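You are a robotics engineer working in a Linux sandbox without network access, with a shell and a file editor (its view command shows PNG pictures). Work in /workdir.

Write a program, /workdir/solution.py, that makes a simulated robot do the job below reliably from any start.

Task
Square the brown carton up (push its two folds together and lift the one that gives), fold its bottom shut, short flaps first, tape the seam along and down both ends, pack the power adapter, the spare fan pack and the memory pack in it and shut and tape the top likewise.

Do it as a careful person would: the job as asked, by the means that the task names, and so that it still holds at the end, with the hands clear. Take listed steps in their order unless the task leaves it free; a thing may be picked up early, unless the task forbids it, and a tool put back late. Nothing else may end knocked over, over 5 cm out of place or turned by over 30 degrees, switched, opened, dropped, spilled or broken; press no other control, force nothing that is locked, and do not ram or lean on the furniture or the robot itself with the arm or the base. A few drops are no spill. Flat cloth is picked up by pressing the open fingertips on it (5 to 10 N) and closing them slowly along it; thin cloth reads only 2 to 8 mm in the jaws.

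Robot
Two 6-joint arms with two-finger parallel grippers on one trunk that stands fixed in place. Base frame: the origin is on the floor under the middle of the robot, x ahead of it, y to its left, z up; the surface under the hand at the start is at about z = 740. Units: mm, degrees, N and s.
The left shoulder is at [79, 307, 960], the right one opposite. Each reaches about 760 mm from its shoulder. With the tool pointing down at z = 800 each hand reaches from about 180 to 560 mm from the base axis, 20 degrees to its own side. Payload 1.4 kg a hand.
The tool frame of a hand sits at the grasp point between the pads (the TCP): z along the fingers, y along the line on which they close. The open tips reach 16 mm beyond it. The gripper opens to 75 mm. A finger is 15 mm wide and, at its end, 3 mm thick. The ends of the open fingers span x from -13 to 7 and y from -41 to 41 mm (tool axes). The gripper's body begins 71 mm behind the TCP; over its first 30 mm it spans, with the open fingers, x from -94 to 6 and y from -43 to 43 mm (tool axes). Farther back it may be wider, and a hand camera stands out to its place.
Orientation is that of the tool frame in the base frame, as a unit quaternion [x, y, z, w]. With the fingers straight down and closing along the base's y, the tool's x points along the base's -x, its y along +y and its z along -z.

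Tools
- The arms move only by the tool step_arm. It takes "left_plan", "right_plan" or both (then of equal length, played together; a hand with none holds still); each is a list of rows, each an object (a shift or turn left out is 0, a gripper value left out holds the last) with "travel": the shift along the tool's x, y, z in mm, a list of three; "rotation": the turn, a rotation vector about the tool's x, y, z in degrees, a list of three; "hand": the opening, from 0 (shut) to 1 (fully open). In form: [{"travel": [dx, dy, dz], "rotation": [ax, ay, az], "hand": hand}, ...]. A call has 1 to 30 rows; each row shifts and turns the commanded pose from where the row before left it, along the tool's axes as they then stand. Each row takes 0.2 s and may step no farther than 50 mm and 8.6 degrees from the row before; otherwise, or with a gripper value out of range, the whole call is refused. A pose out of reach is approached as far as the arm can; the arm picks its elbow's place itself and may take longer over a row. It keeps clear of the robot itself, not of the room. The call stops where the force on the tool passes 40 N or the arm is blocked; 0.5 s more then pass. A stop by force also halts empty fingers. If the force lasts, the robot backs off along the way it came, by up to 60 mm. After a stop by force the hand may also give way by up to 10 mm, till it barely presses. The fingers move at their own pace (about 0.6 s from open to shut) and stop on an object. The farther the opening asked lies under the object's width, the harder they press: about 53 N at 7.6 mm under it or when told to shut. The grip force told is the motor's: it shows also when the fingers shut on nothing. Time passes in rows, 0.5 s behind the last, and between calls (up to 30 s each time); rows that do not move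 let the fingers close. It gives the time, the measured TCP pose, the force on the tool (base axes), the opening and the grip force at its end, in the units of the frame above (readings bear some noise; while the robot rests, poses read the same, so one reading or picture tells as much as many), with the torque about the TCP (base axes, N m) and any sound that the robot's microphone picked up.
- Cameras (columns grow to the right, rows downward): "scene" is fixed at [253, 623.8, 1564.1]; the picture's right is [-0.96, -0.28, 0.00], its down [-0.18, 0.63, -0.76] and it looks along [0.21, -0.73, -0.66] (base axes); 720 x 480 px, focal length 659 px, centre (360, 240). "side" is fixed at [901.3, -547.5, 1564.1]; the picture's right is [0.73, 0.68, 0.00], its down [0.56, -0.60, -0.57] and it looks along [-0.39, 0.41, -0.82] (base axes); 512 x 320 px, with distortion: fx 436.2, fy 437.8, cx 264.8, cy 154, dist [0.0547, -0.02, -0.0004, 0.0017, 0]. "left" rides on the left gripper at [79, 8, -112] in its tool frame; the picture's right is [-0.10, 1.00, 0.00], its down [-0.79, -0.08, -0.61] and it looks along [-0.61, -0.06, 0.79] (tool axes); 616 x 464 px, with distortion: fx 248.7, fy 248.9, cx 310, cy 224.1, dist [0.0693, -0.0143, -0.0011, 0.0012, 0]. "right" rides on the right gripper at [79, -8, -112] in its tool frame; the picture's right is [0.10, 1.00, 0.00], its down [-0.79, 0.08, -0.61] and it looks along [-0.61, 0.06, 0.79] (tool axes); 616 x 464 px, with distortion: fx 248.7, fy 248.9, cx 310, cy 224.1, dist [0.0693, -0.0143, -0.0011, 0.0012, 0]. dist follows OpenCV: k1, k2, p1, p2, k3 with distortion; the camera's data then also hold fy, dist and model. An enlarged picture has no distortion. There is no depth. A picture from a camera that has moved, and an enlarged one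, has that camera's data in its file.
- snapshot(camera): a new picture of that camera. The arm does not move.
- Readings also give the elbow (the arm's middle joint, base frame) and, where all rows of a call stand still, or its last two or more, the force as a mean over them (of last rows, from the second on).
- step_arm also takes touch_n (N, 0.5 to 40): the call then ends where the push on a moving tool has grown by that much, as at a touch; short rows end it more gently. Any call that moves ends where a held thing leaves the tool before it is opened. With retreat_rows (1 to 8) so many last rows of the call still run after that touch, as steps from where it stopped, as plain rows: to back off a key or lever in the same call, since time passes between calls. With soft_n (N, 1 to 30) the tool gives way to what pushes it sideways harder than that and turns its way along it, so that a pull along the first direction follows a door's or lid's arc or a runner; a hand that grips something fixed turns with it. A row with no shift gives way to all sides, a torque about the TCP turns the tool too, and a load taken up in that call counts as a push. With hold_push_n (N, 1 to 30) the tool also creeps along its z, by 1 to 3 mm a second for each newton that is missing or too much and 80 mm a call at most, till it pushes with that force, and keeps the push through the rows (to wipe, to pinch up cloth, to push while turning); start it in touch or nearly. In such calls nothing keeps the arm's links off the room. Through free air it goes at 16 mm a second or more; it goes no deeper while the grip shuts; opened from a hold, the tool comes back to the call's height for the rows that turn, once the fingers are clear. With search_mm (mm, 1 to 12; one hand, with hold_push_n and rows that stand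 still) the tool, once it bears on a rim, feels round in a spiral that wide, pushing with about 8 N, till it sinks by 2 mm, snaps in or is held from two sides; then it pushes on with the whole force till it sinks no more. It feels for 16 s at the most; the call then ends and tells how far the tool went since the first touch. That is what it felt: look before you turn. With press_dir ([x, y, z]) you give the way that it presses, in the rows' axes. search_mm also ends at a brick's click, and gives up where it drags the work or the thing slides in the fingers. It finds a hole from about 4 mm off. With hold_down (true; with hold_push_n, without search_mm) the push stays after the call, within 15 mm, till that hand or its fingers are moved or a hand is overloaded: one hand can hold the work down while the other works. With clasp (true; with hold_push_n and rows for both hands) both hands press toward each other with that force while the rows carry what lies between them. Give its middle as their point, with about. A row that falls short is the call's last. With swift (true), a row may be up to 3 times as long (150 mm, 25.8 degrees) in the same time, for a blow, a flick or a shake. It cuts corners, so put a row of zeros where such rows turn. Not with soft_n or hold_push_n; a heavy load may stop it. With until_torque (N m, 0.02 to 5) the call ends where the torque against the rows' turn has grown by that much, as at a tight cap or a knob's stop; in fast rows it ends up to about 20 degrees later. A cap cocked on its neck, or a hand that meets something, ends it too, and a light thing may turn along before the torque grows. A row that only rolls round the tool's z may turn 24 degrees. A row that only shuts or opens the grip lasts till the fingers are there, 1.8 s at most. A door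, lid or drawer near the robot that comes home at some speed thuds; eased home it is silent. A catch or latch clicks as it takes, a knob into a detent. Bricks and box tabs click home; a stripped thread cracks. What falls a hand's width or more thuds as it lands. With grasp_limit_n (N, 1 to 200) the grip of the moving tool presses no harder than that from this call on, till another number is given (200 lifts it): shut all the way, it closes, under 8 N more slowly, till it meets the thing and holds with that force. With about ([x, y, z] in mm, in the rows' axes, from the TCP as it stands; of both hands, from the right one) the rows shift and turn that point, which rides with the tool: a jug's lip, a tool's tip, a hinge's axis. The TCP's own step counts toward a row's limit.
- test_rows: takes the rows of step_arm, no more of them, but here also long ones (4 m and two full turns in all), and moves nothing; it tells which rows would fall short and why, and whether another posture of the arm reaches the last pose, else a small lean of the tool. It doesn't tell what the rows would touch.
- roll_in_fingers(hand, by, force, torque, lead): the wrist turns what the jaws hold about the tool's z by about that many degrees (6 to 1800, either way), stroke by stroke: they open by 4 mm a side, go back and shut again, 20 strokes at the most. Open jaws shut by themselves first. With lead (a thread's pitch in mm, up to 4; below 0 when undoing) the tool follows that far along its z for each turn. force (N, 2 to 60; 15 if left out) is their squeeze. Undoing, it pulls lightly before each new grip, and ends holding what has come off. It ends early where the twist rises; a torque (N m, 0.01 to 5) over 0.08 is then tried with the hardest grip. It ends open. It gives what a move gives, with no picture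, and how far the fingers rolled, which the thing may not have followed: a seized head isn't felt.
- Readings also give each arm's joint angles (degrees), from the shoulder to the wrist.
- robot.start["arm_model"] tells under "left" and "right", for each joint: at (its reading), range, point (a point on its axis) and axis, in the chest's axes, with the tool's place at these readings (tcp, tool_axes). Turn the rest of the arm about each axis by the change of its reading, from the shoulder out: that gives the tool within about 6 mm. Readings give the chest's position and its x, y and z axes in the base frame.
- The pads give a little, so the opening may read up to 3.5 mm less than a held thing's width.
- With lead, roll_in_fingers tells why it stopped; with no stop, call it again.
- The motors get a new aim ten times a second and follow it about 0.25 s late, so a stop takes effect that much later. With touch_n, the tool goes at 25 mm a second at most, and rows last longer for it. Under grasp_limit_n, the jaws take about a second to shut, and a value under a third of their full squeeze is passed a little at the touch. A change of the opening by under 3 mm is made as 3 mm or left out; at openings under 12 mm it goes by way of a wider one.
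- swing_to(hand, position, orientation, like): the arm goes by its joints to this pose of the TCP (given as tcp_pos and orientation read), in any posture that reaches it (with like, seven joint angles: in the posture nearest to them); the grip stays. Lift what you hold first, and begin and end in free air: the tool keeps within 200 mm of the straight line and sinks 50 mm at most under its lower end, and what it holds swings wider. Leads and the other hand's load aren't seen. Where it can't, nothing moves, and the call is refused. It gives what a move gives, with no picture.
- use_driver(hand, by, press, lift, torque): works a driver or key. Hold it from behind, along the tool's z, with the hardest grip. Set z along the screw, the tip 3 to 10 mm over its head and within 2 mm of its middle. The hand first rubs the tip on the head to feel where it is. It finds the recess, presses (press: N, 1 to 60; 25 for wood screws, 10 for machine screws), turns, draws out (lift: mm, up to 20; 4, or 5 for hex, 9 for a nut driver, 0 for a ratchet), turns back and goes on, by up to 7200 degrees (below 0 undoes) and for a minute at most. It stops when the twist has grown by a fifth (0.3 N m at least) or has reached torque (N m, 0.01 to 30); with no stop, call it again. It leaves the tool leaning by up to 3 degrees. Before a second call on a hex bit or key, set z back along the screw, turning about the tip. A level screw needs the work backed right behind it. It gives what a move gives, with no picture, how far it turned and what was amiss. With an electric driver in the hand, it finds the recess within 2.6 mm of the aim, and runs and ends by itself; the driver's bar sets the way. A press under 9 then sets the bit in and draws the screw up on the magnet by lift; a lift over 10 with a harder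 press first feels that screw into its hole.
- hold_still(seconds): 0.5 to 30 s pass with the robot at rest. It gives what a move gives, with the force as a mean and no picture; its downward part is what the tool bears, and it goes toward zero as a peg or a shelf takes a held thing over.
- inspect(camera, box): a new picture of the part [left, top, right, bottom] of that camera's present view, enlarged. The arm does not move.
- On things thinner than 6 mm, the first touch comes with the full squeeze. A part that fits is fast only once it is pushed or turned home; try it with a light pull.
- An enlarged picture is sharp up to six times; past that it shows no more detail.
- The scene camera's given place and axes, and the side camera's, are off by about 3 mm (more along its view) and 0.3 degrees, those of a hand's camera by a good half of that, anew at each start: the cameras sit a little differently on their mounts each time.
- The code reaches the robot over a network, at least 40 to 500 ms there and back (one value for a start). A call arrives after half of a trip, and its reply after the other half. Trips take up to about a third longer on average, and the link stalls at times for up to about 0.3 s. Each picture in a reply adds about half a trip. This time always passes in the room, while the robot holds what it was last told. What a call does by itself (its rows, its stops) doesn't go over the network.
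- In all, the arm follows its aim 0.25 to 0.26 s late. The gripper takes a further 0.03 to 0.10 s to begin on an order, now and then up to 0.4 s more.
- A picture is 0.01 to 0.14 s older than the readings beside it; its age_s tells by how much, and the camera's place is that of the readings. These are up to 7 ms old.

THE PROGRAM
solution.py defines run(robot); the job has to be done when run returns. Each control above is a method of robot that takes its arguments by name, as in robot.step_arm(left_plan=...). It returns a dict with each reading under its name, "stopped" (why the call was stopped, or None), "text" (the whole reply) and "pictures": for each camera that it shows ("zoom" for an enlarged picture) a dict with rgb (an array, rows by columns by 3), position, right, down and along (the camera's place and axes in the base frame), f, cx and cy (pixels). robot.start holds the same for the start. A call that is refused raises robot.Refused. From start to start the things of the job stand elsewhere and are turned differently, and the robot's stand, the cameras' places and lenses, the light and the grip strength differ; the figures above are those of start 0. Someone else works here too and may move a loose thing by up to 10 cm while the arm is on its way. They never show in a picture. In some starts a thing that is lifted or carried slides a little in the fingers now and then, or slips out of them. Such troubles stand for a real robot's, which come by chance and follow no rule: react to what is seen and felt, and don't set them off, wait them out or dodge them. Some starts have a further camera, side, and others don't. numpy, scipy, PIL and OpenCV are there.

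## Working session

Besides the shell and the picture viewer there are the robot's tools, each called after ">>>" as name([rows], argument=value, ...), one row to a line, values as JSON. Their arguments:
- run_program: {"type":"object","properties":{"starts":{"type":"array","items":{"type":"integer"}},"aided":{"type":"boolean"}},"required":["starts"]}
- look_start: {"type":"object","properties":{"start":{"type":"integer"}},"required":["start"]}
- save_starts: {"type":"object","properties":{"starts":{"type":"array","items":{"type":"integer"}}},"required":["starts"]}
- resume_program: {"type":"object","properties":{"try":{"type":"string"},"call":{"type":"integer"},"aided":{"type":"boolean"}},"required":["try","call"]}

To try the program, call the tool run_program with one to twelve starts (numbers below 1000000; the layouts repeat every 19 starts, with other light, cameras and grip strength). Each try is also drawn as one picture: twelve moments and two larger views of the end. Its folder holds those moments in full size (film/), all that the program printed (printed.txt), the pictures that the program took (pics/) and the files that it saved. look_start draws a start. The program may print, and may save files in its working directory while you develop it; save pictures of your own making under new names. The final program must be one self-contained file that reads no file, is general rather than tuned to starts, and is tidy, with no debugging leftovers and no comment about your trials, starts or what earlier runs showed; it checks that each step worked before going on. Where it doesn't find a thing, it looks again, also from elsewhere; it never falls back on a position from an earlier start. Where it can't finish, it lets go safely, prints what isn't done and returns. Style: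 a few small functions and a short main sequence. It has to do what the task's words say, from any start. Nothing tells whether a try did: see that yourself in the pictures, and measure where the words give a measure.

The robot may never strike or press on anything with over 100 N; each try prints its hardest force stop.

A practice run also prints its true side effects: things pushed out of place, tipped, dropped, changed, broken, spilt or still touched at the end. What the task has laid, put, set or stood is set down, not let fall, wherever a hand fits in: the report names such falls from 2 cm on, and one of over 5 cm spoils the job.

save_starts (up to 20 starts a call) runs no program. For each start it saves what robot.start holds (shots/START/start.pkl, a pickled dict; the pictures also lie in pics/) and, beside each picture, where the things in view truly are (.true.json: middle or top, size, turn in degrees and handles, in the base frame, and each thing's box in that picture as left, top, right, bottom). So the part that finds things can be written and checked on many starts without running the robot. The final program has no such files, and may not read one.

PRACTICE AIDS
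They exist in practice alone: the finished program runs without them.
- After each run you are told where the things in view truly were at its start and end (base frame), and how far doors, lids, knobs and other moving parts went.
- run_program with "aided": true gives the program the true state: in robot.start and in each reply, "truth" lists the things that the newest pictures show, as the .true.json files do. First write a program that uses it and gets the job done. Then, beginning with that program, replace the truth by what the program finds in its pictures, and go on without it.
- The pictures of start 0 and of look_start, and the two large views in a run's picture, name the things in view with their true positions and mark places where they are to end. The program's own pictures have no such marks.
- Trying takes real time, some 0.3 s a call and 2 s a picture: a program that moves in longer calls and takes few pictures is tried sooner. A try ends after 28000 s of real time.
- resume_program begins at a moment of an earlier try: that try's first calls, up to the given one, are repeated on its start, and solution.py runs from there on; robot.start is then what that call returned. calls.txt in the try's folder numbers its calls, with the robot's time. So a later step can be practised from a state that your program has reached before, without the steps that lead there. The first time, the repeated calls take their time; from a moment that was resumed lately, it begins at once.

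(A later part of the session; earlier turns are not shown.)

```bash
cd /workdir && cat src/e_look.py src/f_square.py src/f_turn.py
```

```text
# ---------------------------------------------------------------- looking for things

TURNS = np.array([rot(Z, way) @ rot(Y, lean) @ rot(Z, roll - way) @ DOWN for lean in range(0, 76, 15)
                  for way in np.linspace(0, 360, 1 + lean // 3, endpoint=False) for roll in range(0, 360, 20)])
SIGHT = unit((-0.22, 0, 1))
SURE = 4.0
PUSHED = (8, 8, 0.5, 0.3, 0.3, 4)


def outlooks(arm, target, distance):
    """The free joint angles at which the hand's camera faces the target, from this far or, if there are but few, from nearer and farther."""
    q = np.zeros((0, 6))
    for share in (1, 0.8, 1.25, 0.65, 1.5):
        more = arm.joints(pose(target, TURNS) @ pose(-share * distance * SIGHT - (79, 0, -112)))
        more = more[joint_margin(more) > 8]
        q = np.vstack([q, more[arm.clearance(more) > 20]]) if len(more) else q
        if len(q) > 25:
            break
    return q


def viewpoint(arm, thing, target, distance, tried=(), along=None):
    """Joint angles from which the hand's camera has a free view of the target: near by, but unlike those tried."""
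    q = outlooks(arm, target, distance)
    if len(q) == 0:
        raise Trouble(f'the {arm.name} hand cannot get a view of the {thing.name}')
    eyes = apply(arm.tool(q), (79, 0, -112))
    rays = np.linspace(eyes, target, 10)[:-1]
    others, radii = arm.other.balls(arm.other.q)
    gaps = [(cdist(rays.reshape(-1, 3), others) - radii - 40).min(1).reshape(rays.shape[:-1])]
    gaps += [box_gap(rays, box) - 15 for box in arm.cell.obstacles(but=[thing])[1:]]
    cost = np.linalg.norm((q - arm.order) * LEVERS, axis=1) + 30 * np.maximum(-np.min(gaps, (0, 1)), 0)
    cost += 100 * np.maximum(35 - arm.clearance(q), 0) + 40 * arm.cell.dice.random(len(q))
    cost += 2500 * (1 - (target - eyes) @ unit(-Z if along is None else along) / np.linalg.norm(target - eyes, axis=1))
    for earlier in tried:
        cost += 15 * np.maximum(80 - np.linalg.norm((q - earlier) * (1, 1, 1, 1, 1.5, 0.6), axis=1), 0)
    return q[cost.argmin()]


def find(arm, thing, distance=260, along=None, sure=SURE, spot=(0, 0, 0)):
    """Look with a hand's camera, from one place after another, till the thing's place is known well. Returns the last view."""
    cell, tried = arm.cell, []
    cell.belief.loosen(thing, PUSHED)
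    spots = itertools.cycle(SIDE[arm.name] * np.array([(70, 320, 0), (-40, 300, 0), (0, 0, 0), (0, -250, 0)]))
    for attempt in range(8):
        near, away = thing.place, distance + 20 * attempt
        if near is None or (attempt > 3 and thing is not cell.carton):
            near, away = lying_at(thing, *apply(cell.board.place, next(spots))[:2]), 420
        tried.append(viewpoint(arm, thing, apply(near, spot), away, tried, along))
        arm.go(arm.tool(tried[-1]))
        view = cell.view(arm)
        doubt = cell.see(view, thing, near, 380 if thing.fallen else 280)
        spot_packs(cell, view, near)
        if doubt < sure:
            return view
        if doubt == math.inf and thing.fallen:
            thing.fall(thing.place)
        if attempt % 2:
            cell.see(cell.view(cell.scene), thing, near, 450)
    raise Trouble(f'the {thing.name} is not found')


def spot_packs(cell, view, near):
    """Search a view for the packs whose places are not known."""
    for pack in cell.packs:
        if pack.place is None:
            cell.see(view, pack, lying_at(pack, *near[:2, 3]), 480)


def glance(thing, *eyes):
    """Measure a thing anew with cameras that stay where they are. Tells whether one of them saw it."""
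    cell = thing.cell
    cell.belief.loosen(thing, PUSHED)
    return min(cell.see(cell.view(eye), thing) for eye in eyes) < 2.5 * SURE


def approach(thing, width, goals):
    """Bring hands to the places that goals() gives by a thing, and follow the thing if a full view shows that it has been moved meanwhile."""
    cell, settled = thing.cell, False
    for _ in range(5):
        before, arms = (thing.place, thing.values), goals()
        for arm, T in arms.items():
            arm.go(T, None if arm.held else width)
        if settled or glance(thing, cell.scene, *arms) and thing.offset(*before) < 15:
            return
        find(next(iter(arms)), thing, 220 + 0.8 * thing.radius)
        settled = thing.offset(*before) < 15
    raise Trouble(f'the {thing.name} does not lie still')


def check_hold(arm):
    """Measure how the held thing sits in the jaws. Tells whether it is still about where it was gripped."""
    cell, thing = arm.cell, arm.held
    cell.belief.reset(thing, np.full(6 + len(thing.values), 5.0))
    seen = cell.see(cell.view(arm), thing, reach=0) < 3 * SURE
    if seen:
        arm.hold = inv(thing.place) @ arm.place
    return seen


def rest(arm):
    """Go out of the way."""
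    arm.go(pose((290, 400 * SIDE[arm.name], 990), rot(Z, 20 * SIDE[arm.name]) @ DOWN))
    arm.anchor()


def find_flat_carton(cell):
    """Search the table before the robot with the scene camera, then with the hands' cameras."""
    near, tried = pose((450, -150, TOP + 6), LYING), []
    view = cell.view(cell.scene)
    for arm in (cell.right, cell.left) * 3:
        if cell.see(view, cell.carton, near, 350) < 10:
            return
        tried.append(viewpoint(arm, cell.carton, near[:3, 3], 420, tried))
        arm.go(arm.tool(tried[-1]))
        view = cell.view(arm)
        if cell.see(view, cell.carton, near, 350) > 10:
            rest(arm)
            view = cell.view(cell.scene)
    raise Trouble('the carton is not found')


def calibrate(arm, looks=4):
    """Look at the flat carton from many sides, which shows the errors of the arm's readings."""
    cell, tried, seen = arm.cell, [], 0
    while seen < looks:
        if len(tried) > 2 * looks:
            raise Trouble(f'the {arm.name} camera does not see the carton')
        tried.append(viewpoint(arm, cell.carton, cell.carton.place[:3, 3], 340, tried, (0.3, -0.3 * SIDE[arm.name], -1)))
        arm.go(arm.tool(tried[-1]))
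        view = cell.view(arm)
        seen += cell.see(view, cell.carton) < SURE
        cell.see(view, cell.board)
        spot_packs(cell, view, cell.board.place)


def survey(cell):
    find_flat_carton(cell)
    cell.board.place = flat_pose(*cell.carton.place[:2, 3], TOP, 0)
    cell.belief.reset(cell.board, (40, 40, 0.5, 0.1, 0.1, 4))
    for arm in (cell.left, cell.right):
        rest(arm)
    view = cell.view(cell.scene)
    cell.see(view, cell.board)
    cell.see(view, cell.gun, lying_at(cell.gun, *cell.board.place[:2, 3]), 480)
    spot_packs(cell, view, cell.board.place)
    for arm, things in ((cell.right, [cell.gun]), (cell.left, cell.packs)):
        calibrate(arm)
        for thing in things:
            find(arm, thing, 300, sure=1.5 * SURE)
        rest(arm)


# ---------------------------------------------------------------- squaring the carton and standing it up

def touch(arm, frame, R, point, force=(0, 0, 0)):
    """The aim with which the finger tips push with a force at a point. The tool's axes R, point and force are in a frame."""
    return arm.pushing(arm.eased(frame @ tip_at(point, R)), frame[:3, :3] @ force, (0, 0, 12))


def under(carton):
    """Level frame on the board under the middle of the wall on which the carton lies; y runs to the left along that wall."""
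    skew = carton.values[0]
    x, y, _ = apply(carton.place, (75 * sin(skew), 75 * cos(skew), 0))
    return flat_pose(x, y, TOP, heading(carton.place) - 90)


def expect_skews(carton, wall, *skews):
    guesses = [(wall @ pose((0, 0, 3.5), LYING) @ pose((-75 * sin(s), -75 * cos(s), 0)), np.r_[s, np.zeros(8)]) for s in skews]
    carton.expect(np.r_[8, 12, 3, 0.4, 0.4, 4, 8, np.full(8, 2.0)], *guesses)


def at_left_fold(arm, wall, opened, force=0.0, off=0.0, lift=0.0):
    """The left finger at its fold. With its tip on the board, it first leans so as to meet the fold at the height of the crease."""
    lean = np.interp(opened, (35, 80), (33, 43))
    return touch(arm, wall, aim((0.22, -sin(lean), -cos(lean)), -X), (-5, 112.5 + off, 1.5 + lift), (0, -0.75 * force, -min(3 + 0.35 * force, 9)))


def at_right_fold(arm, wall, lean, opened, force=0.0, off=0.0, lift=0.0):
    """The right finger's flank at its fold, when the wall below that fold has risen by this angle.

    Near square the finger leans over the fold and presses down too, so that the carton does not slide when the left one leaves."""
    lean, depth = np.interp(opened, (50, 85), (lean, -35)), np.interp(opened, (2, 45), (8.5, 15))
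    slope, down = max(opened, 90 - lean, 90), np.interp(opened, (2, 5, 70, 90, 105, 130), (2, 0, 0, 7, 7, 4)) * (force > 0)
    point = np.array([-5, -110 - 150 * cos(opened), 3.5 + 150 * sin(opened) + lift])
    point += depth * np.array([0, cos(slope), -sin(slope)]) - (4 + off) * np.array([0, sin(slope), cos(slope)])
    return touch(arm, wall, aim((0.15, sin(lean), -cos(lean)), -X), point, (0, force, -down))


def push_folds(cell, lean, force):
    """The left finger stands at the left fold; the right one pushes the right fold toward it and lifts it as it gives.

    As the creases spring back, it goes on well past square."""
    left, right, carton = cell.left, cell.right, cell.carton
    start = np.clip(90 - carton.values[0], 2, 90)
    approach(carton, 0, lambda: {left: at_left_fold(left, under(carton), start, 0, 20, 70),
                                 right: at_right_fold(right, under(carton), lean, start, 0, 20, 70)})
    wall = under(carton)
    expect_skews(carton, wall, 0, 15, 30, 55, 88)

    def push(*stages, off=0, lift=0):
        cell.move({left: [at_left_fold(left, wall, *stage, off, lift) for stage in stages],
                   right: [at_right_fold(right, wall, lean, *stage, off, lift) for stage in stages]}, step=8, turn=4)
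    push((start, 0), off=14)
    if start < 20:
        push((start, 4), (start, 9), *[(max(a, start), force) for a in (5, 12, 24)], (35, 0.7 * force), (45, 0.4 * force))
        if np.linalg.norm(left.tip - right.tip) > 360:
            push((20, 6), (2, 5), (2, 0))
            push((2, 0), off=15, lift=60)
            return
    push(*[(a, 3) for a in np.linspace(max(start, 55), 94, 5)])
    left.move(at_left_fold(left, wall, 94, 0, 8, 8), at_left_fold(left, wall, 94, 0, 150, 130), step=20)
    right.move(*[at_right_fold(right, wall, lean, a, 2.5) for a in np.linspace(100, 138, 6)], step=8)
    right.stay(15)
    right.move(*[at_right_fold(right, wall, lean, a) for a in np.linspace(138, 80, 8)], step=8)
    right.move(at_right_fold(right, wall, lean, 80, 0, 20, 60))


def station(cell):
    """Where the carton is to stand while it is shut and taped: on the board and within easy reach of both hands."""
    x, y, _ = cell.board.place[:3, 3]
    ahead, aside = max(min(x - 350, 22), x - 470), np.clip(-290 - y, 0, 45)
    return flat_pose(400 + ahead, -130 + 0.55 * ahead - aside, TOP + cell.carton.depth, 133)


def flap_grip(arm, carton, goal):
    """The easiest hold on the upper flap of the lying carton, the hand's place before that flap, and its place once it has bent it up."""
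    def grip(slant, bend):
        hold, hinge = tip_at((0, -76.7, 88), aim(-cos(slant) * Z - sin(slant) * X, X - Z)), pose((0, -76.7, 45.5))
        bent = carton.place @ hinge @ pose(R=rot(X, bend)) @ inv(hinge) @ hold
        return hold, pose(carton.place[:3, :3] @ (45, 0, 72) - 10 * Z) @ bent, bent

    def ease(grip):
        hold, before, bent = grip
        way = [before, bent, between(raised(bent, 80), raised(goal @ hold, 50), 0.5), goal @ hold]
        return min(joint_margin(arm.joints(np.array(way))).min(), 12) - 0.3 * angle(-bent[2, 2], 1) - 0.1 * abs(angle(-hold[0, 2], -hold[2, 2]) - 52)
    return max((grip(slant, bend) for slant in range(20, 71, 8) for bend in (20, 27, 35, 45)), key=ease)


def stand_up(cell):
    """Lift the carton by its upper flap and stand it at the station with that flap's end upward."""
    arm, carton, goal = cell.left, cell.carton, station(cell)
    approach(carton, 60, lambda: {arm: flap_grip(arm, carton, goal)[1]})
    hold, before, bent = flap_grip(arm, carton, goal)
    arm.move(raised(bent, -15), step=12)
    arm.move(bent, width=0, step=4, grasp_limit_n=40)
    arm.stay(4)
    if not 1.5 < arm.width < 7:
        arm.stay(4, 60)
        arm.move(before, step=15)
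        raise Trouble('the flap is not gripped')
    arm.carry(carton, hold)
    hanging = bent @ inv(hold)
    hanging[2, 3] = goal[2, 3] + 74
    arm.move(*[between(hanging, raised(goal, 60), t) @ hold for t in np.linspace(0, 1, 5)], step=12, turn=4)
    check_hold(arm)
    set_down(arm, goal)


def set_down(arm, place):
    """Stand the carton level and without pressing on it, which would skew it."""
    carton, T = arm.held, place @ arm.hold
    arm.move(raised(T, 30), step=12, turn=4)
    arm.move(raised(T, 4), step=5)
    carton.fall(place)
    arm.carry(None)
    arm.stay(4, 40)
    arm.move(pose(place[:3, :3] @ (45, 0, 72)) @ T, step=15)


def look_over(cell):
    """Measure the carton anew, from the side that shows its skew if it lies."""
    return find(cell.left, cell.carton, *((340, (1, -0.4, -1), 0.7 * SURE) if cell.carton.lies else (380, (0.5, -0.6, -1))))


def set_up(cell):
    carton, pushes = cell.carton, iter(((3, 22), (0, 24), (3, 24), (6, 25), (-3, 26), (3, 27), (8, 27), (0, 27)))
    while carton.lies:
        push = next(pushes, None)
        if push is None:
            raise Trouble('the carton does not stay square and stand')
        if carton.values[0] < 3:
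            stand_up(cell)
        else:
            push_folds(cell, *push)
            rest(cell.right)
        look_over(cell)


# ---------------------------------------------------------------- sliding and turning the carton between two finger tips

FINGER_AXES = {'left': aim((-1, 0, -1), Y) @ rot(Z, 15), 'right': rot(X, -55) @ aim((sin(34), 0, -cos(34)), Y) @ rot(Z, 160)}
WAYS_UP = {'tape': (pose((0, 0, 121)), (90, 0)), 'wall': (pose((0, -37, 78.5), rot(X, -90)), (0, 90)), 'mouth': (pose((0, 0, 47)), (0, 90))}
TURNED = np.r_[10, 15, 0.7, 0.6, 0.6, 5, 2, np.full(8, 4.0)]


def footing(T):
    """Level frame on the board under a pose."""
    return flat_pose(*T[:2, 3], TOP, heading(T))


def finger_axes(arm, way):
    """The lean of a finger, round the line between both tips, that leaves its arm most room along a way."""
    R = rot(X, (0, 10, -10, 20, -20, 30, 40)) @ FINGER_AXES[arm.name]
    q = arm.joints(np.array([T @ tip_at(SIDE[arm.name] * gap * X, R) for T in way for gap in (114, 145)]))
    gaps = arm.clearance(q, 0, arm.cell.obstacles(but=[arm.cell.carton])).min(0)
    return R[(np.minimum(joint_margin(q).min(0), 12) + 2 * np.minimum(gaps, 20)).argmax()]


def clasp(cell, way, outcome):
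    """Clasp the carton's ends between the corners of two finger tips, on which it can swing, and move it.

    way() gives the poses for the point midway between the tips; outcome() the carton's place and values to expect."""
    carton, axes = cell.carton, {arm: finger_axes(arm, way()) for arm in cell.arms.values()}

    def tips(*stages):
        return {arm: [touch(arm, T, R, SIDE[arm.name] * gap * X, (-SIDE[arm.name] * force, 0, force / 16)) for T, gap, force in stages]
                for arm, R in axes.items()}
    approach(carton, 0, lambda: {arm: T for arm, (T,) in tips((raised(way()[0], 25), 148, 0)).items()})
    first, *_, last = poses = way()
    carton.expect(TURNED, outcome(), (carton.place, carton.values))
    cell.move(tips((first, 135, 0), (first, 114, 0), *[(T, 114, 8) for T in poses]), step=6)
    cell.move(tips((raised(last, 2), 114, 0), (raised(last, 10), 140, 0), (raised(last, 60), 148, 0)), step=8)
    rest(cell.right)


def recentre(cell):
    """Slide the carton back to the station if it has strayed."""
    carton, goal = cell.carton, footing(station(cell))
    stray = inv(goal) @ footing(carton.place)
    if np.linalg.norm(stray[:2, 3]) > 35 or abs(heading(stray)) > 7:
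        clasp(cell, lambda: [raised(between(footing(carton.place), goal, t), 78 if carton.floored else 98) for t in np.linspace(0, 1, 4)],
              lambda: (station(cell), carton.values))
        look_over(cell)
        rest(cell.left)


def tip_over(cell):
    """Lift the carton near its front wall, so that it swings round, and lay it on its back wall. A pack under a flap would tilt it."""
    carton, goal = cell.carton, footing(station(cell)) @ flat_pose(-5, -10, 0, -22)

    def way():
        lift = [footing(carton.place) @ pose((0, y, height)) for y, height in ((55, 103), (55, 118), (48, 135), (35, 155), (20, 180))]
        return lift + [raised(goal, height) for height in (175, 131)]
    clasp(cell, way, lambda: (goal @ pose((0, -18, 78.5), rot(X, -90)), np.r_[-carton.values[0], carton.values[[5, 6, 8, 7, 1, 2, 4, 3]]]))
    cell.belief.loosen(carton, (0, 0, 5, 4, 4))


def upper_side(view, ground):
    """What the half-shut carton over this ground has on top: the uneven shade of its mouth, its tape, or a plain wall."""
    pixels = view.project(apply(ground, lattice(range(-80, 81, 8), range(-52, 53, 8), 162)))
    tints = np.ma.masked_where(np.dstack([sample(view.inside, pixels) < 0.99] * 3), np.log(sample(view.rgb, pixels) + 8))
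    if sum(np.abs(np.diff(tints, axis=k)).mean() for k in (0, 1)) > 0.085:
        return 'mouth'
    return 'tape' if np.linalg.norm(tints[5:9].mean((0, 1)) - tints[[0, 1, -2, -1]].mean((0, 1))) > 0.08 else 'wall'


def turn_over(cell):
    """Tip the carton over and stand it on its taped bottom. As its outline is much the same every way up, its top has to tell."""
    carton = cell.carton
    for _ in range(7):
        view, ground = look_over(cell), footing(carton.box()[0])
        side = upper_side(view, ground)
        if side != ('wall' if carton.lies else 'mouth' if carton.floored else 'tape'):
            carton.expect(TURNED, (ground @ WAYS_UP[side][0], np.r_[0, np.repeat(WAYS_UP[side][1], 4)]))
        elif side == 'tape':
            tip_over(cell)
        elif side == 'wall':
            stand_up(cell)
        else:
            return
    raise Trouble('the carton does not turn over')
```

```bash
cd /workdir && cat src/g_flaps.py; sed -n 104,210p src/i_tape.py
```

```text
# ---------------------------------------------------------------- shutting the flaps

STAGES = ((0, 0, 0, 0), (30, 0, 0, 0), (92, 0, 0, 0), (92, 42, 0, 0), (92, 85, 50, 0), (92, 85, 0, 50), (92, 85, 50, 50), (90, 90, 90, 90))
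FLAPS_MOVED = np.r_[6, 6, 0.7, 0.6, 0.6, 3, 3, np.full(4, 10.0), np.full(4, 2.0)]


def at(arm, R, point, force=(0, 0, 0)):
    """As touch, in the carton's frame."""
    carton = arm.cell.carton
    return touch(arm, carton.place, R, point + X * point[1] * sin(carton.values[0]), force)


def tip_height(arm):
    """The finger tips' z in the carton's frame."""
    return apply(inv(arm.cell.carton.place), arm.tip)[2]


def with_flaps(carton, flaps, first=1):
    """A guess at the carton with other angles for its flaps, from the first-named of its values on."""
    return carton.place, np.r_[carton.values[:first], flaps, carton.values[first + np.size(flaps):]]


def expect_flaps(carton, *choices, first=1):
    carton.expect(FLAPS_MOVED, *[with_flaps(carton, flaps, first) for flaps in choices])


def look_at_flaps(cell):
    """Look the carton over and see how far its flaps are folded, which only such a whole view can tell."""
    carton = cell.carton
    if not carton.lies:
        carton.guesses += [with_flaps(carton, flaps) for flaps in STAGES]
        cell.belief.loosen(carton, FLAPS_MOVED)
    rest(cell.right)
    look_over(cell)


def wedge(arm, R, out, fold, along, slope, inset=20, lean=16):
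    """The aim that holds a flap at an angle by a steep push on its edge, which does not shift the light carton.

    out is the way that the flap's wall faces; slope is that of the finger's flank and lean that of the push; the tip lies inset past the edge."""
    hinge, spring = (111.75 * out + 41.5 * Z, 240) if out[0] else (76.7 * out + 45.5 * Z, 420)
    flank, lean = max(fold, slope), np.clip(90 - fold, 0, lean)
    point = hinge + 76 * (Z * cos(fold) - out * sin(fold)) + along * np.abs(np.cross(out, Z))
    point += inset * (out * sin(flank) - Z * cos(flank)) + 4 * (out * cos(flank) + Z * sin(flank))
    force = spring * np.clip(0.4 + fold / 25, 0, 1) / ((76 if fold < slope else 76 - inset) * max(sin(fold + lean), 0.3))
    return at(arm, R, point, -force * (out * sin(lean) + Z * cos(lean)))


def fold_short(cell, out):
    """The right finger's flank folds a short flap down and lets it spring back. Tells whether it went down."""
    arm, carton, folds = cell.right, cell.carton, np.arange(0, 91, 7.5)
    index, sprung = (1, 30) if out[0] > 0 else (2, 42)
    leans = np.interp(folds, (45, 82), (42, 25))
    axes = [aim(sin(lean) * out + (0, -0.05, -cos(lean)), Y) for lean in leans]
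    approach(carton, 0, lambda: {arm: at(arm, axes[0], 138 * out + (0, 15, 165))})
    arm.move(at(arm, axes[0], 138 * out + (0, 15, 115)), step=15)
    pushes = [wedge(arm, R, out, fold, 15, lean + 17) for R, fold, lean in zip(axes, folds, leans)]
    arm.move(*pushes, step=8)
    folded = tip_height(arm) < 80
    arm.move(pushes[9], at(arm, axes[9], 100 * out + (0, 15, 100)), at(arm, axes[9], 105 * out + (0, 15, 160)), step=15)
    expect_flaps(carton, max(carton.values[index], sprung) if folded else 0, sprung, first=index)
    return folded


def crease_left_flap(cell):
    """Push the left flap down into the carton and pinch it against its wall, so that it springs back no further than level."""
    arm, R, creased = cell.right, aim(-Z, Y), False

    def jaws(x, z, force=0):
        return at(arm, R, (x, 22, z), (0, 0, -force))
    approach(cell.carton, 75, lambda: {arm: jaws(146, 160)})
    arm.move(jaws(146, 100), step=15)
    arm.move(jaws(120, 88), jaws(102, 72, 2), jaws(98, 58, 3), jaws(96, 45, 4), jaws(96, 25, 4), step=8)
    if tip_height(arm) < 36:
        arm.move(jaws(96, 5, 4), step=8)
        for width in (45, 10):
            arm.move(*[jaws(116 - width / 2, 3, 4)] * 4, step=4, width=width, grasp_limit_n=30)
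        creased = tip_height(arm) < 15 and arm.width < 16
        arm.move(*[jaws(96, 10)] * 3, step=8, width=75)
    arm.move(jaws(96, 50), jaws(100, 155), step=12)
    expect_flaps(cell.carton, 92 if creased else 30)
    return creased


def spread_long_flaps(cell):
    """Bend both long flaps outward at once, for one that leans in bars the short flaps."""
    axes = {cell.left: aim((-1.2, 0.2, -1), Y) @ rot(Z, 70), cell.right: aim((0.2, -0.6, -1), Y) @ rot(Z, 90)}

    def tips(*stages):
        return {arm: [at(arm, R, -SIDE[arm.name] * y * Y + z * Z, -SIDE[arm.name] * force * Y) for y, z, force in stages] for arm, R in axes.items()}
    rest(cell.right)
    approach(cell.carton, 0, lambda: {arm: T for arm, (T,) in tips((44, 155, 0)).items()})
    cell.move(tips((44, 100, 0), (62, 100, 1), (87, 100, 6), (50, 100, 0), (44, 155, 0)), step=8)


def fold_long(cell, out):
    """The left finger folds a long flap down and stays on it. Returns the poses by which it leaves."""
    arm, R = cell.left, aim(0.45 * out + (-0.8, 0, -0.42), -Z)
    folds = [wedge(arm, R, out, fold, 55, 58) for fold in np.arange(0, 91, 7.5)]
    arm.go(at(arm, R, 101 * out + (65, 0, 165)), 0)
    arm.move(at(arm, R, 103 * out + (55, 0, 125)), step=15)
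    arm.move(*folds, step=8)
    if not 38 < tip_height(arm) < 65:
        raise Trouble('a long flap does not go down')
    return folds[8], at(arm, R, 50 * out + (55, 0, 115)), at(arm, R, 40 * out + (100, 0, 155))


def fold_long_flaps(cell):
    """While the left finger folds each long flap, the right one holds down the flap that was folded before it."""
    left, right, carton, R = cell.left, cell.right, cell.carton, aim((0, -0.3, -1), Y)
    look_over(cell)
    approach(carton, 0, lambda: {right: at(right, R, (-102, -22, 160))})
    right.move(at(right, R, (-102, -22, 112)), step=15)
    right.move(*[wedge(right, R, -X, fold, -22, 0, 18, 22) for fold in np.linspace(np.clip(carton.values[2], 15, 42), 95, 6)], step=8)
    leaving = fold_long(cell, Y)
    right.move(at(right, R, (-60, -22, 70)), at(right, R, (-60, 25, 70)), wedge(right, R, Y, 90, -60, 0, 24), step=10)
    left.move(*leaving, step=10)
    left.move(*fold_long(cell, -Y), step=10)
    right.move(at(right, R, (-60, 38, 75)), at(right, R, (-60, 50, 150)), step=10)
    expect_flaps(carton, (92, 85, 50, 50))


def shut_flaps(cell):
    """Fold the short flaps, then the long ones over them. These stay ajar till they are taped.

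    A short flap jams in a skewed carton, but squares it as it springs back."""
    for turn in range(7):
        skew, _, _, *long = cell.carton.values[:5]
        if min(long) > 38:
            return
        recentre(cell)
        rest(cell.left)
        begun = max(long) > 28
        if not begun and abs(skew) > 5 + turn:
            fold_short(cell, X)
        elif begun or fold_short(cell, X) and crease_left_flap(cell) and fold_short(cell, -X):
            fold_long_flaps(cell)
        else:
            spread_long_flaps(cell)
        look_at_flaps(cell)
    raise Trouble('the flaps do not stay folded')
def hold_long_flaps(cell):
    """The left fingers straddle the seam near its end and press both long flaps shut. The gun waits by the other end."""
    arm, R = cell.left, aim((-1, 0, -1.2), -Z)
    approach(cell.carton, 72, lambda: {arm: at(arm, R, (70, 0, 145)), cell.right: roller_at(cell.right, (-170, 0, 27 if cell.carton.floored else 5), 96)})
    if not check_hold(cell.right):
        cell.gun.fallen = True
        raise Trouble('the tape gun has slid in the jaws')
    arm.move(at(arm, R, (68, 0, 95)), at(arm, R, (68, 0, 70), (0, 0, -4)), step=10)
    arm.move(*[at(arm, R, (68, 0, 52), (0, 0, -5))] * 3, step=6, width=42)
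    arm.hold_down(16)
    if not 41 < tip_height(arm) < 59:
        raise Trouble('the long flaps do not shut')


def flattest_nose(arm):
    """The gun goes down the left end as nearly level as the robot's pole lets the wrist behind it."""
    for nose in range(24, 37, 2):
        middles, radii = arm.balls(arm.joints(roller_at(arm, (133, 0, 30), nose)))
        if (box_gap(middles, box_around(np.eye(4), POLE)) - radii).min() > 12:
            break
    return nose


def lay_tape(cell):
    """Roll the tape up the right end, along the seam and down the left end, and cut it there.

    Once the tape sticks, the gun cannot leave before the cut, so it goes on after a stop."""
    left, right, aside = cell.left, cell.right, 0.0
    low, flat = -3 if cell.carton.floored else -18, flattest_nose(right)

    def roll(*legs):
        nonlocal aside
        for x, z, nose, push, press in legs:
            try:
                right.move(roller_at(right, (x, aside, z), nose, (push, 0, -press)), step=5, turn=3)
            except Trouble:
                if right.held is None:
                    raise
            off = apply(inv(cell.carton.place) @ right.place @ inv(right.hold), ROLLER)[1]
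            aside = np.clip(aside - 0.6 * off, -12, 12)
    roll((-150, low, 96, 0, 0), (-136, low, 96, 0, 0), (-123, low, 96, 4, 0), (-123, 18, 96, 5, 0), (-123, 43, 96, 5, 0), (-125, 50, 96, 0, 0),
         (-122, 66, 88, 0, 0), (-104, 66, 80, 0, 0), (-102, 58, 76, 0, 5), (-80, 58, 71, 1, 8), (-55, 58, 66, 1, 8))
    R = aim((-0.62, 0.7, -0.35), -Z)
    left.lift_off(at(left, aim((-1, 0, -1.2), -Z), (100, -20, 90)))
    left.move(at(left, R, (80, -90, 90)), width=0)
    left.move(at(left, R, (68, -58, 70)), at(left, R, (68, -56, 47), (0, 0, -4)), step=10)
    left.hold_down(12)
    roll(*[(x, 58, 60 - x / 10, 1.5, 8) for x in (-25, 5, 35, 65, 95)], (108, 58, 46, 1, 4), (135, 44, 43, 0, 0), (133, 30, 38, 0, 0), (133, 30, flat, 0, 0),
         (122, 30, flat, -4, 0), (122, 10, flat, -4, 0), *[(123, low - 3, nose, -3.5, 0) for nose in (flat, 42, 60)], (160, low, 58, 0, 0))
    left.lift_off(at(left, R, (75, -110, 100)))


def tape_shows(arm):
    """Whether the tape stands out from the card on this hand's half of the seam and down that end."""
    carton, end, shown = arm.cell.carton, SIDE[arm.name], np.zeros(2, bool)
    spots = np.array([[(end * x, 0, 47.5) for x in (10, 50, 90)], [(end * 113.5, 0, z) for z in (35, 27, 19)]])
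    for aside in (0, 0.8, -0.8):
        view = find(arm, carton, 310, carton.place[:3, :3] @ (-1.5 * end, aside, -1), 3 * SURE, (80 * end, 0, 20))
        pixels = np.array([view.project(apply(carton.place, spots + y * Y)) for y in (-42, -9, 9, 42)])
        tints = np.log(sample(view.rgb, pixels) + 8)
        contrast = np.linalg.norm(tints[1] + tints[2] - tints[0] - tints[3], axis=-1) / 2 * sample(view.inside, pixels).min(0)
        shown |= np.median(contrast, 1) > 0.13
        if shown.all():
            break
    rest(arm)
    return shown.all() and min(carton.values[3:5]) > 80


def tape(cell):
    left, right, carton = cell.left, cell.right, cell.carton
    for _ in range(3):
        if min(carton.values[3:5]) > 80 and tape_shows(right) and tape_shows(left):
            return
        shut_flaps(cell)
        recentre(cell)
        rest(left)
        take_gun(cell)
        hold_long_flaps(cell)
        expect_flaps(carton, (90, 90, 90, 90))
        lay_tape(cell)
        rest(left)
        right.move(roller_at(right, (170, 0, 110), 60), step=15, turn=4)
        put_back(right)
        look_at_flaps(cell)
    raise Trouble('the tape does not hold')


def return_gun(cell):
    gun = cell.gun
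    for _ in range(7):
        find(cell.right, gun, 300)
        if gun.fallen:
            find(cell.right, gun, 300, (0.7, 0.4, -1))
        if gun.place[2, 2] < 0.98 or not cell.on_board(gun.place[:3, 3], 70):
            right_gun(cell)
        elif gun.offset(cell.gun_home, gun.values) > 25:
            shift_gun(cell, cell.gun_home)
        else:
            gun.fallen = False
            return
    raise Trouble('the tape gun is not back in its place')
```

```bash
cd /workdir && cp solution.py dev/solution_107.py && cp -r src dev/src_bak_107 && python3 -m pyflakes solution.py 2>&1 | head; grep -nE "open\(|truth|pickle|DEBUG|imwrite" solution.py; cat dev/ends.py; df -h /workdir | tail -1
```

```text
python3.13: No module named pyflakes
import sys,glob,os
from PIL import Image, ImageDraw
ds=sorted(glob.glob(f'/workdir/runs/{sys.argv[1]}_*'))
W,H=400,220
sheet=Image.new('RGB',(4*W,H*((len(ds)+1)//2)))
for k,d in enumerate(ds):
    ps=sorted(glob.glob(d+'/pics/*.png'))
    i=max(j for j,p in enumerate(ps) if p.endswith('left.png'))
    r=max(j for j,p in enumerate(ps[:i]) if p.endswith('right.png'))
    for c,j in enumerate((r,i)):
        im=Image.open(ps[j]).convert('RGB').crop((108,30,508,250))
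        ImageDraw.Draw(im).text((4,4),d[-3:]+' '+os.path.basename(ps[j]),fill=(255,255,0))
        sheet.paste(im,((k%2*2+c)*W,k//2*H))
sheet.save('/workdir/v/a.png')
/dev/vda        252G   24G   58G  30% /
```

>>> run_program(starts=[143,144,145,146,147,148,149,150,151,152,153,154])

```text
start 143: the program ran to its end; ended at 1160 s after 520 calls; force stops 0; side effects: none; picture: runs/107_start143/film.png
truly, at the start (base frame, mm): brown carton middle [430.0, -205.0, 750.0], turned -90.0 degrees; power adapter middle [500.0, -30.0, 763.0], turned -175.0 degrees; brown carton inside top [390.0, -205.0, 826.0], turned -90.0 degrees; spare fan pack middle [318.0, -42.0, 761.0], turned -43.0 degrees; memory pack middle [596.0, 96.0, 758.0], turned -84.0 degrees; brown carton back bottom flap middle [346.0, -355.0, 759.0], turned to 0.0 degrees (shut 90.0, open 0.0); brown carton front bottom flap middle [346.0, -205.0, 750.0], turned to 0.0 degrees (shut 90.0, open 0.0); brown carton left bottom flap middle [350.0, -170.0, 756.0], turned to 0.0 degrees (shut 90.0, open 0.0); brown carton right bottom flap middle [350.0, -390.0, 752.0], turned to -0.0 degrees (shut 90.0, open 0.0); brown carton back wall middle [430.0, -355.0, 759.0], turned to 178.0 degrees (shut 90.0, open 0.0); brown carton left wall middle [430.0, -170.0, 756.0], turned to 2.0 degrees (shut 90.0, open 0.0); brown carton right wall middle [430.0, -390.0, 752.0], turned to 2.0 degrees (shut 90.0, open 0.0); grey work board middle [460.0, -280.0, 744.0], turned -90.0 degrees; brown carton back top flap middle [514.0, -355.0, 759.0], turned to 0.0 degrees (shut 90.0, open 0.0); brown carton front top flap middle [514.0, -205.0, 750.0], turned to 0.0 degrees (shut 90.0,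 open 0.0); brown carton left top flap middle [510.0, -170.0, 756.0], turned to 0.0 degrees (shut 90.0, open 0.0)
truly, at the end (base frame, mm): brown carton middle [484.0, -69.0, 795.0], turned -47.0 degrees; power adapter middle [427.0, -187.0, 770.0], turned -135.0 degrees; brown carton inside top [428.0, -121.0, 756.0], turned -47.0 degrees; spare fan pack middle [494.0, -142.0, 768.0], turned 44.0 degrees; memory pack middle [481.0, -146.0, 791.0], turned -137.0 degrees; brown carton back wall middle [372.0, -174.0, 795.0], turned to 90.3 degrees (shut 90.0, open 0.0); brown carton back top flap middle [400.0, -148.0, 841.0], turned to 90.2 degrees (shut 90.0, open 0.0); grey work board middle [461.0, -281.0, 744.0], turned -90.0 degrees; brown carton right top flap middle [478.0, -175.0, 837.0], turned to 89.9 degrees (shut 90.0, open 0.0); red tape gun middle [457.0, -596.0, 777.0], turned 6.0 degrees; brown carton right wall middle [504.0, -203.0, 795.0], turned to 89.7 degrees (shut 90.0, open 0.0); brown carton back bottom flap middle [400.0, -148.0, 750.0], turned to 90.0 degrees (shut 90.0, open 0.0); brown carton front top flap middle [456.0, -95.0, 841.0], turned to 90.3 degrees (shut 90.0, open 0.0); brown carton left top flap middle [377.0, -68.0, 833.0], turned to 96.6 degrees (shut 90.0, open 0.0); brown carton left wall middle [351.0, -40.0, 795.0], turned to 89.7 degrees (shut 90.0, open 0.0); brown carton left bottom flap middle [377.0, -68.0, 753.0], turned to 89.7 degrees (shut 90.0, open 0.0)
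truly, parts that move: brown carton back bottom flap turns from 90 (shut) to 0 (open) degrees: 0 at the start, -12.9 to 90.3 on the way, 90 at the end; brown carton front bottom flap turns from 90 (shut) to 0 (open) degrees: 0 at the start, -4.1 to 90.4 on the way, 90 at the end; brown carton left bottom flap turns from 90 (shut) to 0 (open) degrees: 0 at the start, 0 to 170.9 on the way, 89.7 at the end; brown carton right bottom flap turns from 90 (shut) to 0 (open) degrees: -0 at the start, -0 to 102.1 on the way, 89.7 at the end; brown carton back wall turns from 90 (shut) to 0 (open) degrees: 178 at the start, 45 to 178 on the way, 90.3 at the end; brown carton left wall turns from 90 (shut) to 0 (open) degrees: 2 at the start, 2 to 135 on the way, 89.7 at the end; brown carton right wall turns from 90 (shut) to 0 (open) degrees: 2 at the start, 2 to 135 on the way, 89.7 at the end; brown carton back top flap turns from 90 (shut) to 0 (open) degrees: 0 at the start, 0 to 90.7 on the way, 90.2 at the end
The carton is packed and taped.

start 144: the program ran to its end; ended at 1471 s after 593 calls; force stops 0; side effects: none; picture: runs/107_start144/film.png
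truly, at the start (base frame, mm): brown carton middle [426.0, -93.0, 750.0], turned -99.0 degrees; power adapter middle [552.0, 82.0, 763.0], turned -87.0 degrees; brown carton inside top [387.0, -87.0, 826.0], turned -99.0 degrees; spare fan pack middle [316.0, 104.0, 761.0], turned 111.0 degrees; memory pack middle [534.0, 178.0, 758.0], turned -30.0 degrees; brown carton back bottom flap middle [319.0, -228.0, 759.0], turned to 0.0 degrees (shut 90.0, open 0.0); brown carton back wall middle [402.0, -241.0, 759.0], turned to 178.0 degrees (shut 90.0, open 0.0); brown carton front bottom flap middle [343.0, -80.0, 750.0], turned to 0.0 degrees (shut 90.0, open 0.0); grey work board middle [460.0, -180.0, 744.0], turned -90.0 degrees; brown carton left bottom flap middle [353.0, -46.0, 756.0], turned to 0.0 degrees (shut 90.0, open 0.0); brown carton back top flap middle [485.0, -254.0, 759.0], turned to 0.0 degrees (shut 90.0, open 0.0); brown carton left wall middle [432.0, -58.0, 756.0], turned to 2.0 degrees (shut 90.0, open 0.0); brown carton front top flap middle [509.0, -106.0, 750.0], turned to 0.0 degrees (shut 90.0, open 0.0); brown carton left top flap middle [510.0, -71.0, 756.0], turned to 0.0 degrees (shut 90.0, open 0.0); red tape gun middle [456.0, -488.0, 777.0], turned 6.0 degrees
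truly, at the end (base frame, mm): brown carton middle [477.0, -65.0, 795.0], turned -48.0 degrees; power adapter middle [421.0, -183.0, 770.0], turned -137.0 degrees; brown carton inside top [421.0, -117.0, 756.0], turned -48.0 degrees; spare fan pack middle [488.0, -141.0, 768.0], turned 42.0 degrees; memory pack middle [474.0, -144.0, 791.0], turned -140.0 degrees; red tape gun middle [456.0, -490.0, 777.0], turned 5.0 degrees; brown carton back wall middle [366.0, -170.0, 795.0], turned to 91.1 degrees (shut 90.0, open 0.0); brown carton back top flap middle [394.0, -145.0, 841.0], turned to 90.2 degrees (shut 90.0, open 0.0); brown carton right top flap middle [471.0, -172.0, 837.0], turned to 90.0 degrees (shut 90.0, open 0.0); brown carton right wall middle [497.0, -200.0, 795.0], turned to 88.9 degrees (shut 90.0, open 0.0); brown carton back bottom flap middle [394.0, -145.0, 750.0], turned to 90.0 degrees (shut 90.0, open 0.0); grey work board middle [461.0, -181.0, 744.0], turned -90.0 degrees; brown carton front top flap middle [449.0, -91.0, 841.0], turned to 90.3 degrees (shut 90.0, open 0.0); brown carton left top flap middle [372.0, -63.0, 834.0], turned to 95.3 degrees (shut 90.0, open 0.0); brown carton left wall middle [346.0, -35.0, 795.0], turned to 88.9 degrees (shut 90.0, open 0.0); brown carton left bottom flap middle [372.0, -63.0, 756.0], turned to 94.2 degrees (shut 90.0, open 0.0)
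truly, parts that move: brown carton back bottom flap turns from 90 (shut) to 0 (open) degrees: 0 at the start, -13.8 to 90.3 on the way, 90 at the end; brown carton back wall turns from 90 (shut) to 0 (open) degrees: 178 at the start, 45 to 178 on the way, 91.1 at the end; brown carton front bottom flap turns from 90 (shut) to 0 (open) degrees: 0 at the start, -4.8 to 90.7 on the way, 90 at the end; brown carton left bottom flap turns from 90 (shut) to 0 (open) degrees: 0 at the start, 0 to 167.1 on the way, 94.2 at the end; brown carton back top flap turns from 90 (shut) to 0 (open) degrees: 0 at the start, 0 to 90.6 on the way, 90.2 at the end; brown carton left wall turns from 90 (shut) to 0 (open) degrees: 2 at the start, 2 to 135 on the way, 88.9 at the end; brown carton front top flap turns from 90 (shut) to 0 (open) degrees: 0 at the start, -10 to 90.3 on the way, 90.3 at the end; brown carton left top flap turns from 90 (shut) to 0 (open) degrees: 0 at the start, 0 to 171.8 on the way, 95.3 at the end
Trouble: the power adapter slipped out of the left hand.
The carton is packed and taped.

start 145: the program ran to its end; ended at 1095 s after 494 calls; force stops 0; side effects: none; picture: runs/107_start145/film.png
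truly, at the start (base frame, mm): brown carton middle [420.0, -173.0, 750.0], turned -90.0 degrees; power adapter middle [542.0, 14.0, 763.0], turned -87.0 degrees; brown carton inside top [380.0, -173.0, 826.0], turned -90.0 degrees; spare fan pack middle [433.0, 142.0, 761.0], turned 56.0 degrees; memory pack middle [590.0, 101.0, 758.0], turned -62.0 degrees; brown carton front bottom flap middle [336.0, -173.0, 750.0], turned to 0.0 degrees (shut 90.0, open 0.0); brown carton back bottom flap middle [335.0, -323.0, 759.0], turned to 0.0 degrees (shut 90.0, open 0.0); brown carton left bottom flap middle [340.0, -138.0, 756.0], turned to 0.0 degrees (shut 90.0, open 0.0); brown carton right bottom flap middle [339.0, -358.0, 752.0], turned to -0.0 degrees (shut 90.0, open 0.0); brown carton back wall middle [419.0, -323.0, 759.0], turned to 178.0 degrees (shut 90.0, open 0.0); brown carton left wall middle [420.0, -138.0, 756.0], turned to 2.0 degrees (shut 90.0, open 0.0); grey work board middle [449.0, -248.0, 744.0], turned -90.0 degrees; brown carton right wall middle [419.0, -358.0, 752.0], turned to 2.0 degrees (shut 90.0, open 0.0); brown carton front top flap middle [503.0, -173.0, 750.0], turned to 0.0 degrees (shut 90.0, open 0.0); brown carton back top flap middle [503.0, -323.0, 759.0], turned to 0.0 degrees (shut 90.0, open 0.0); brown carton left top flap middle [500.0, -138.0, 756.0], turned to 0.0 degrees (shut 90.0, open 0.0)
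truly, at the end (base frame, mm): brown carton middle [479.0, -64.0, 795.0], turned -48.0 degrees; power adapter middle [424.0, -181.0, 770.0], turned -137.0 degrees; brown carton inside top [422.0, -116.0, 756.0], turned -48.0 degrees; spare fan pack middle [490.0, -141.0, 768.0], turned 43.0 degrees; memory pack middle [478.0, -145.0, 791.0], turned -139.0 degrees; brown carton back wall middle [369.0, -171.0, 795.0], turned to 92.3 degrees (shut 90.0, open 0.0); brown carton back top flap middle [397.0, -146.0, 841.0], turned to 90.3 degrees (shut 90.0, open 0.0); red tape gun middle [442.0, -558.0, 777.0], turned 6.0 degrees; brown carton right top flap middle [472.0, -174.0, 837.0], turned to 90.0 degrees (shut 90.0, open 0.0); grey work board middle [450.0, -249.0, 744.0], turned -90.0 degrees; brown carton right wall middle [499.0, -201.0, 795.0], turned to 87.7 degrees (shut 90.0, open 0.0); brown carton back bottom flap middle [397.0, -146.0, 750.0], turned to 90.0 degrees (shut 90.0, open 0.0); brown carton front top flap middle [451.0, -90.0, 841.0], turned to 90.3 degrees (shut 90.0, open 0.0); brown carton left top flap middle [376.0, -62.0, 834.0], turned to 94.6 degrees (shut 90.0, open 0.0); brown carton left wall middle [349.0, -35.0, 795.0], turned to 87.7 degrees (shut 90.0, open 0.0); brown carton left bottom flap middle [376.0, -62.0, 754.0], turned to 90.2 degrees (shut 90.0, open 0.0)
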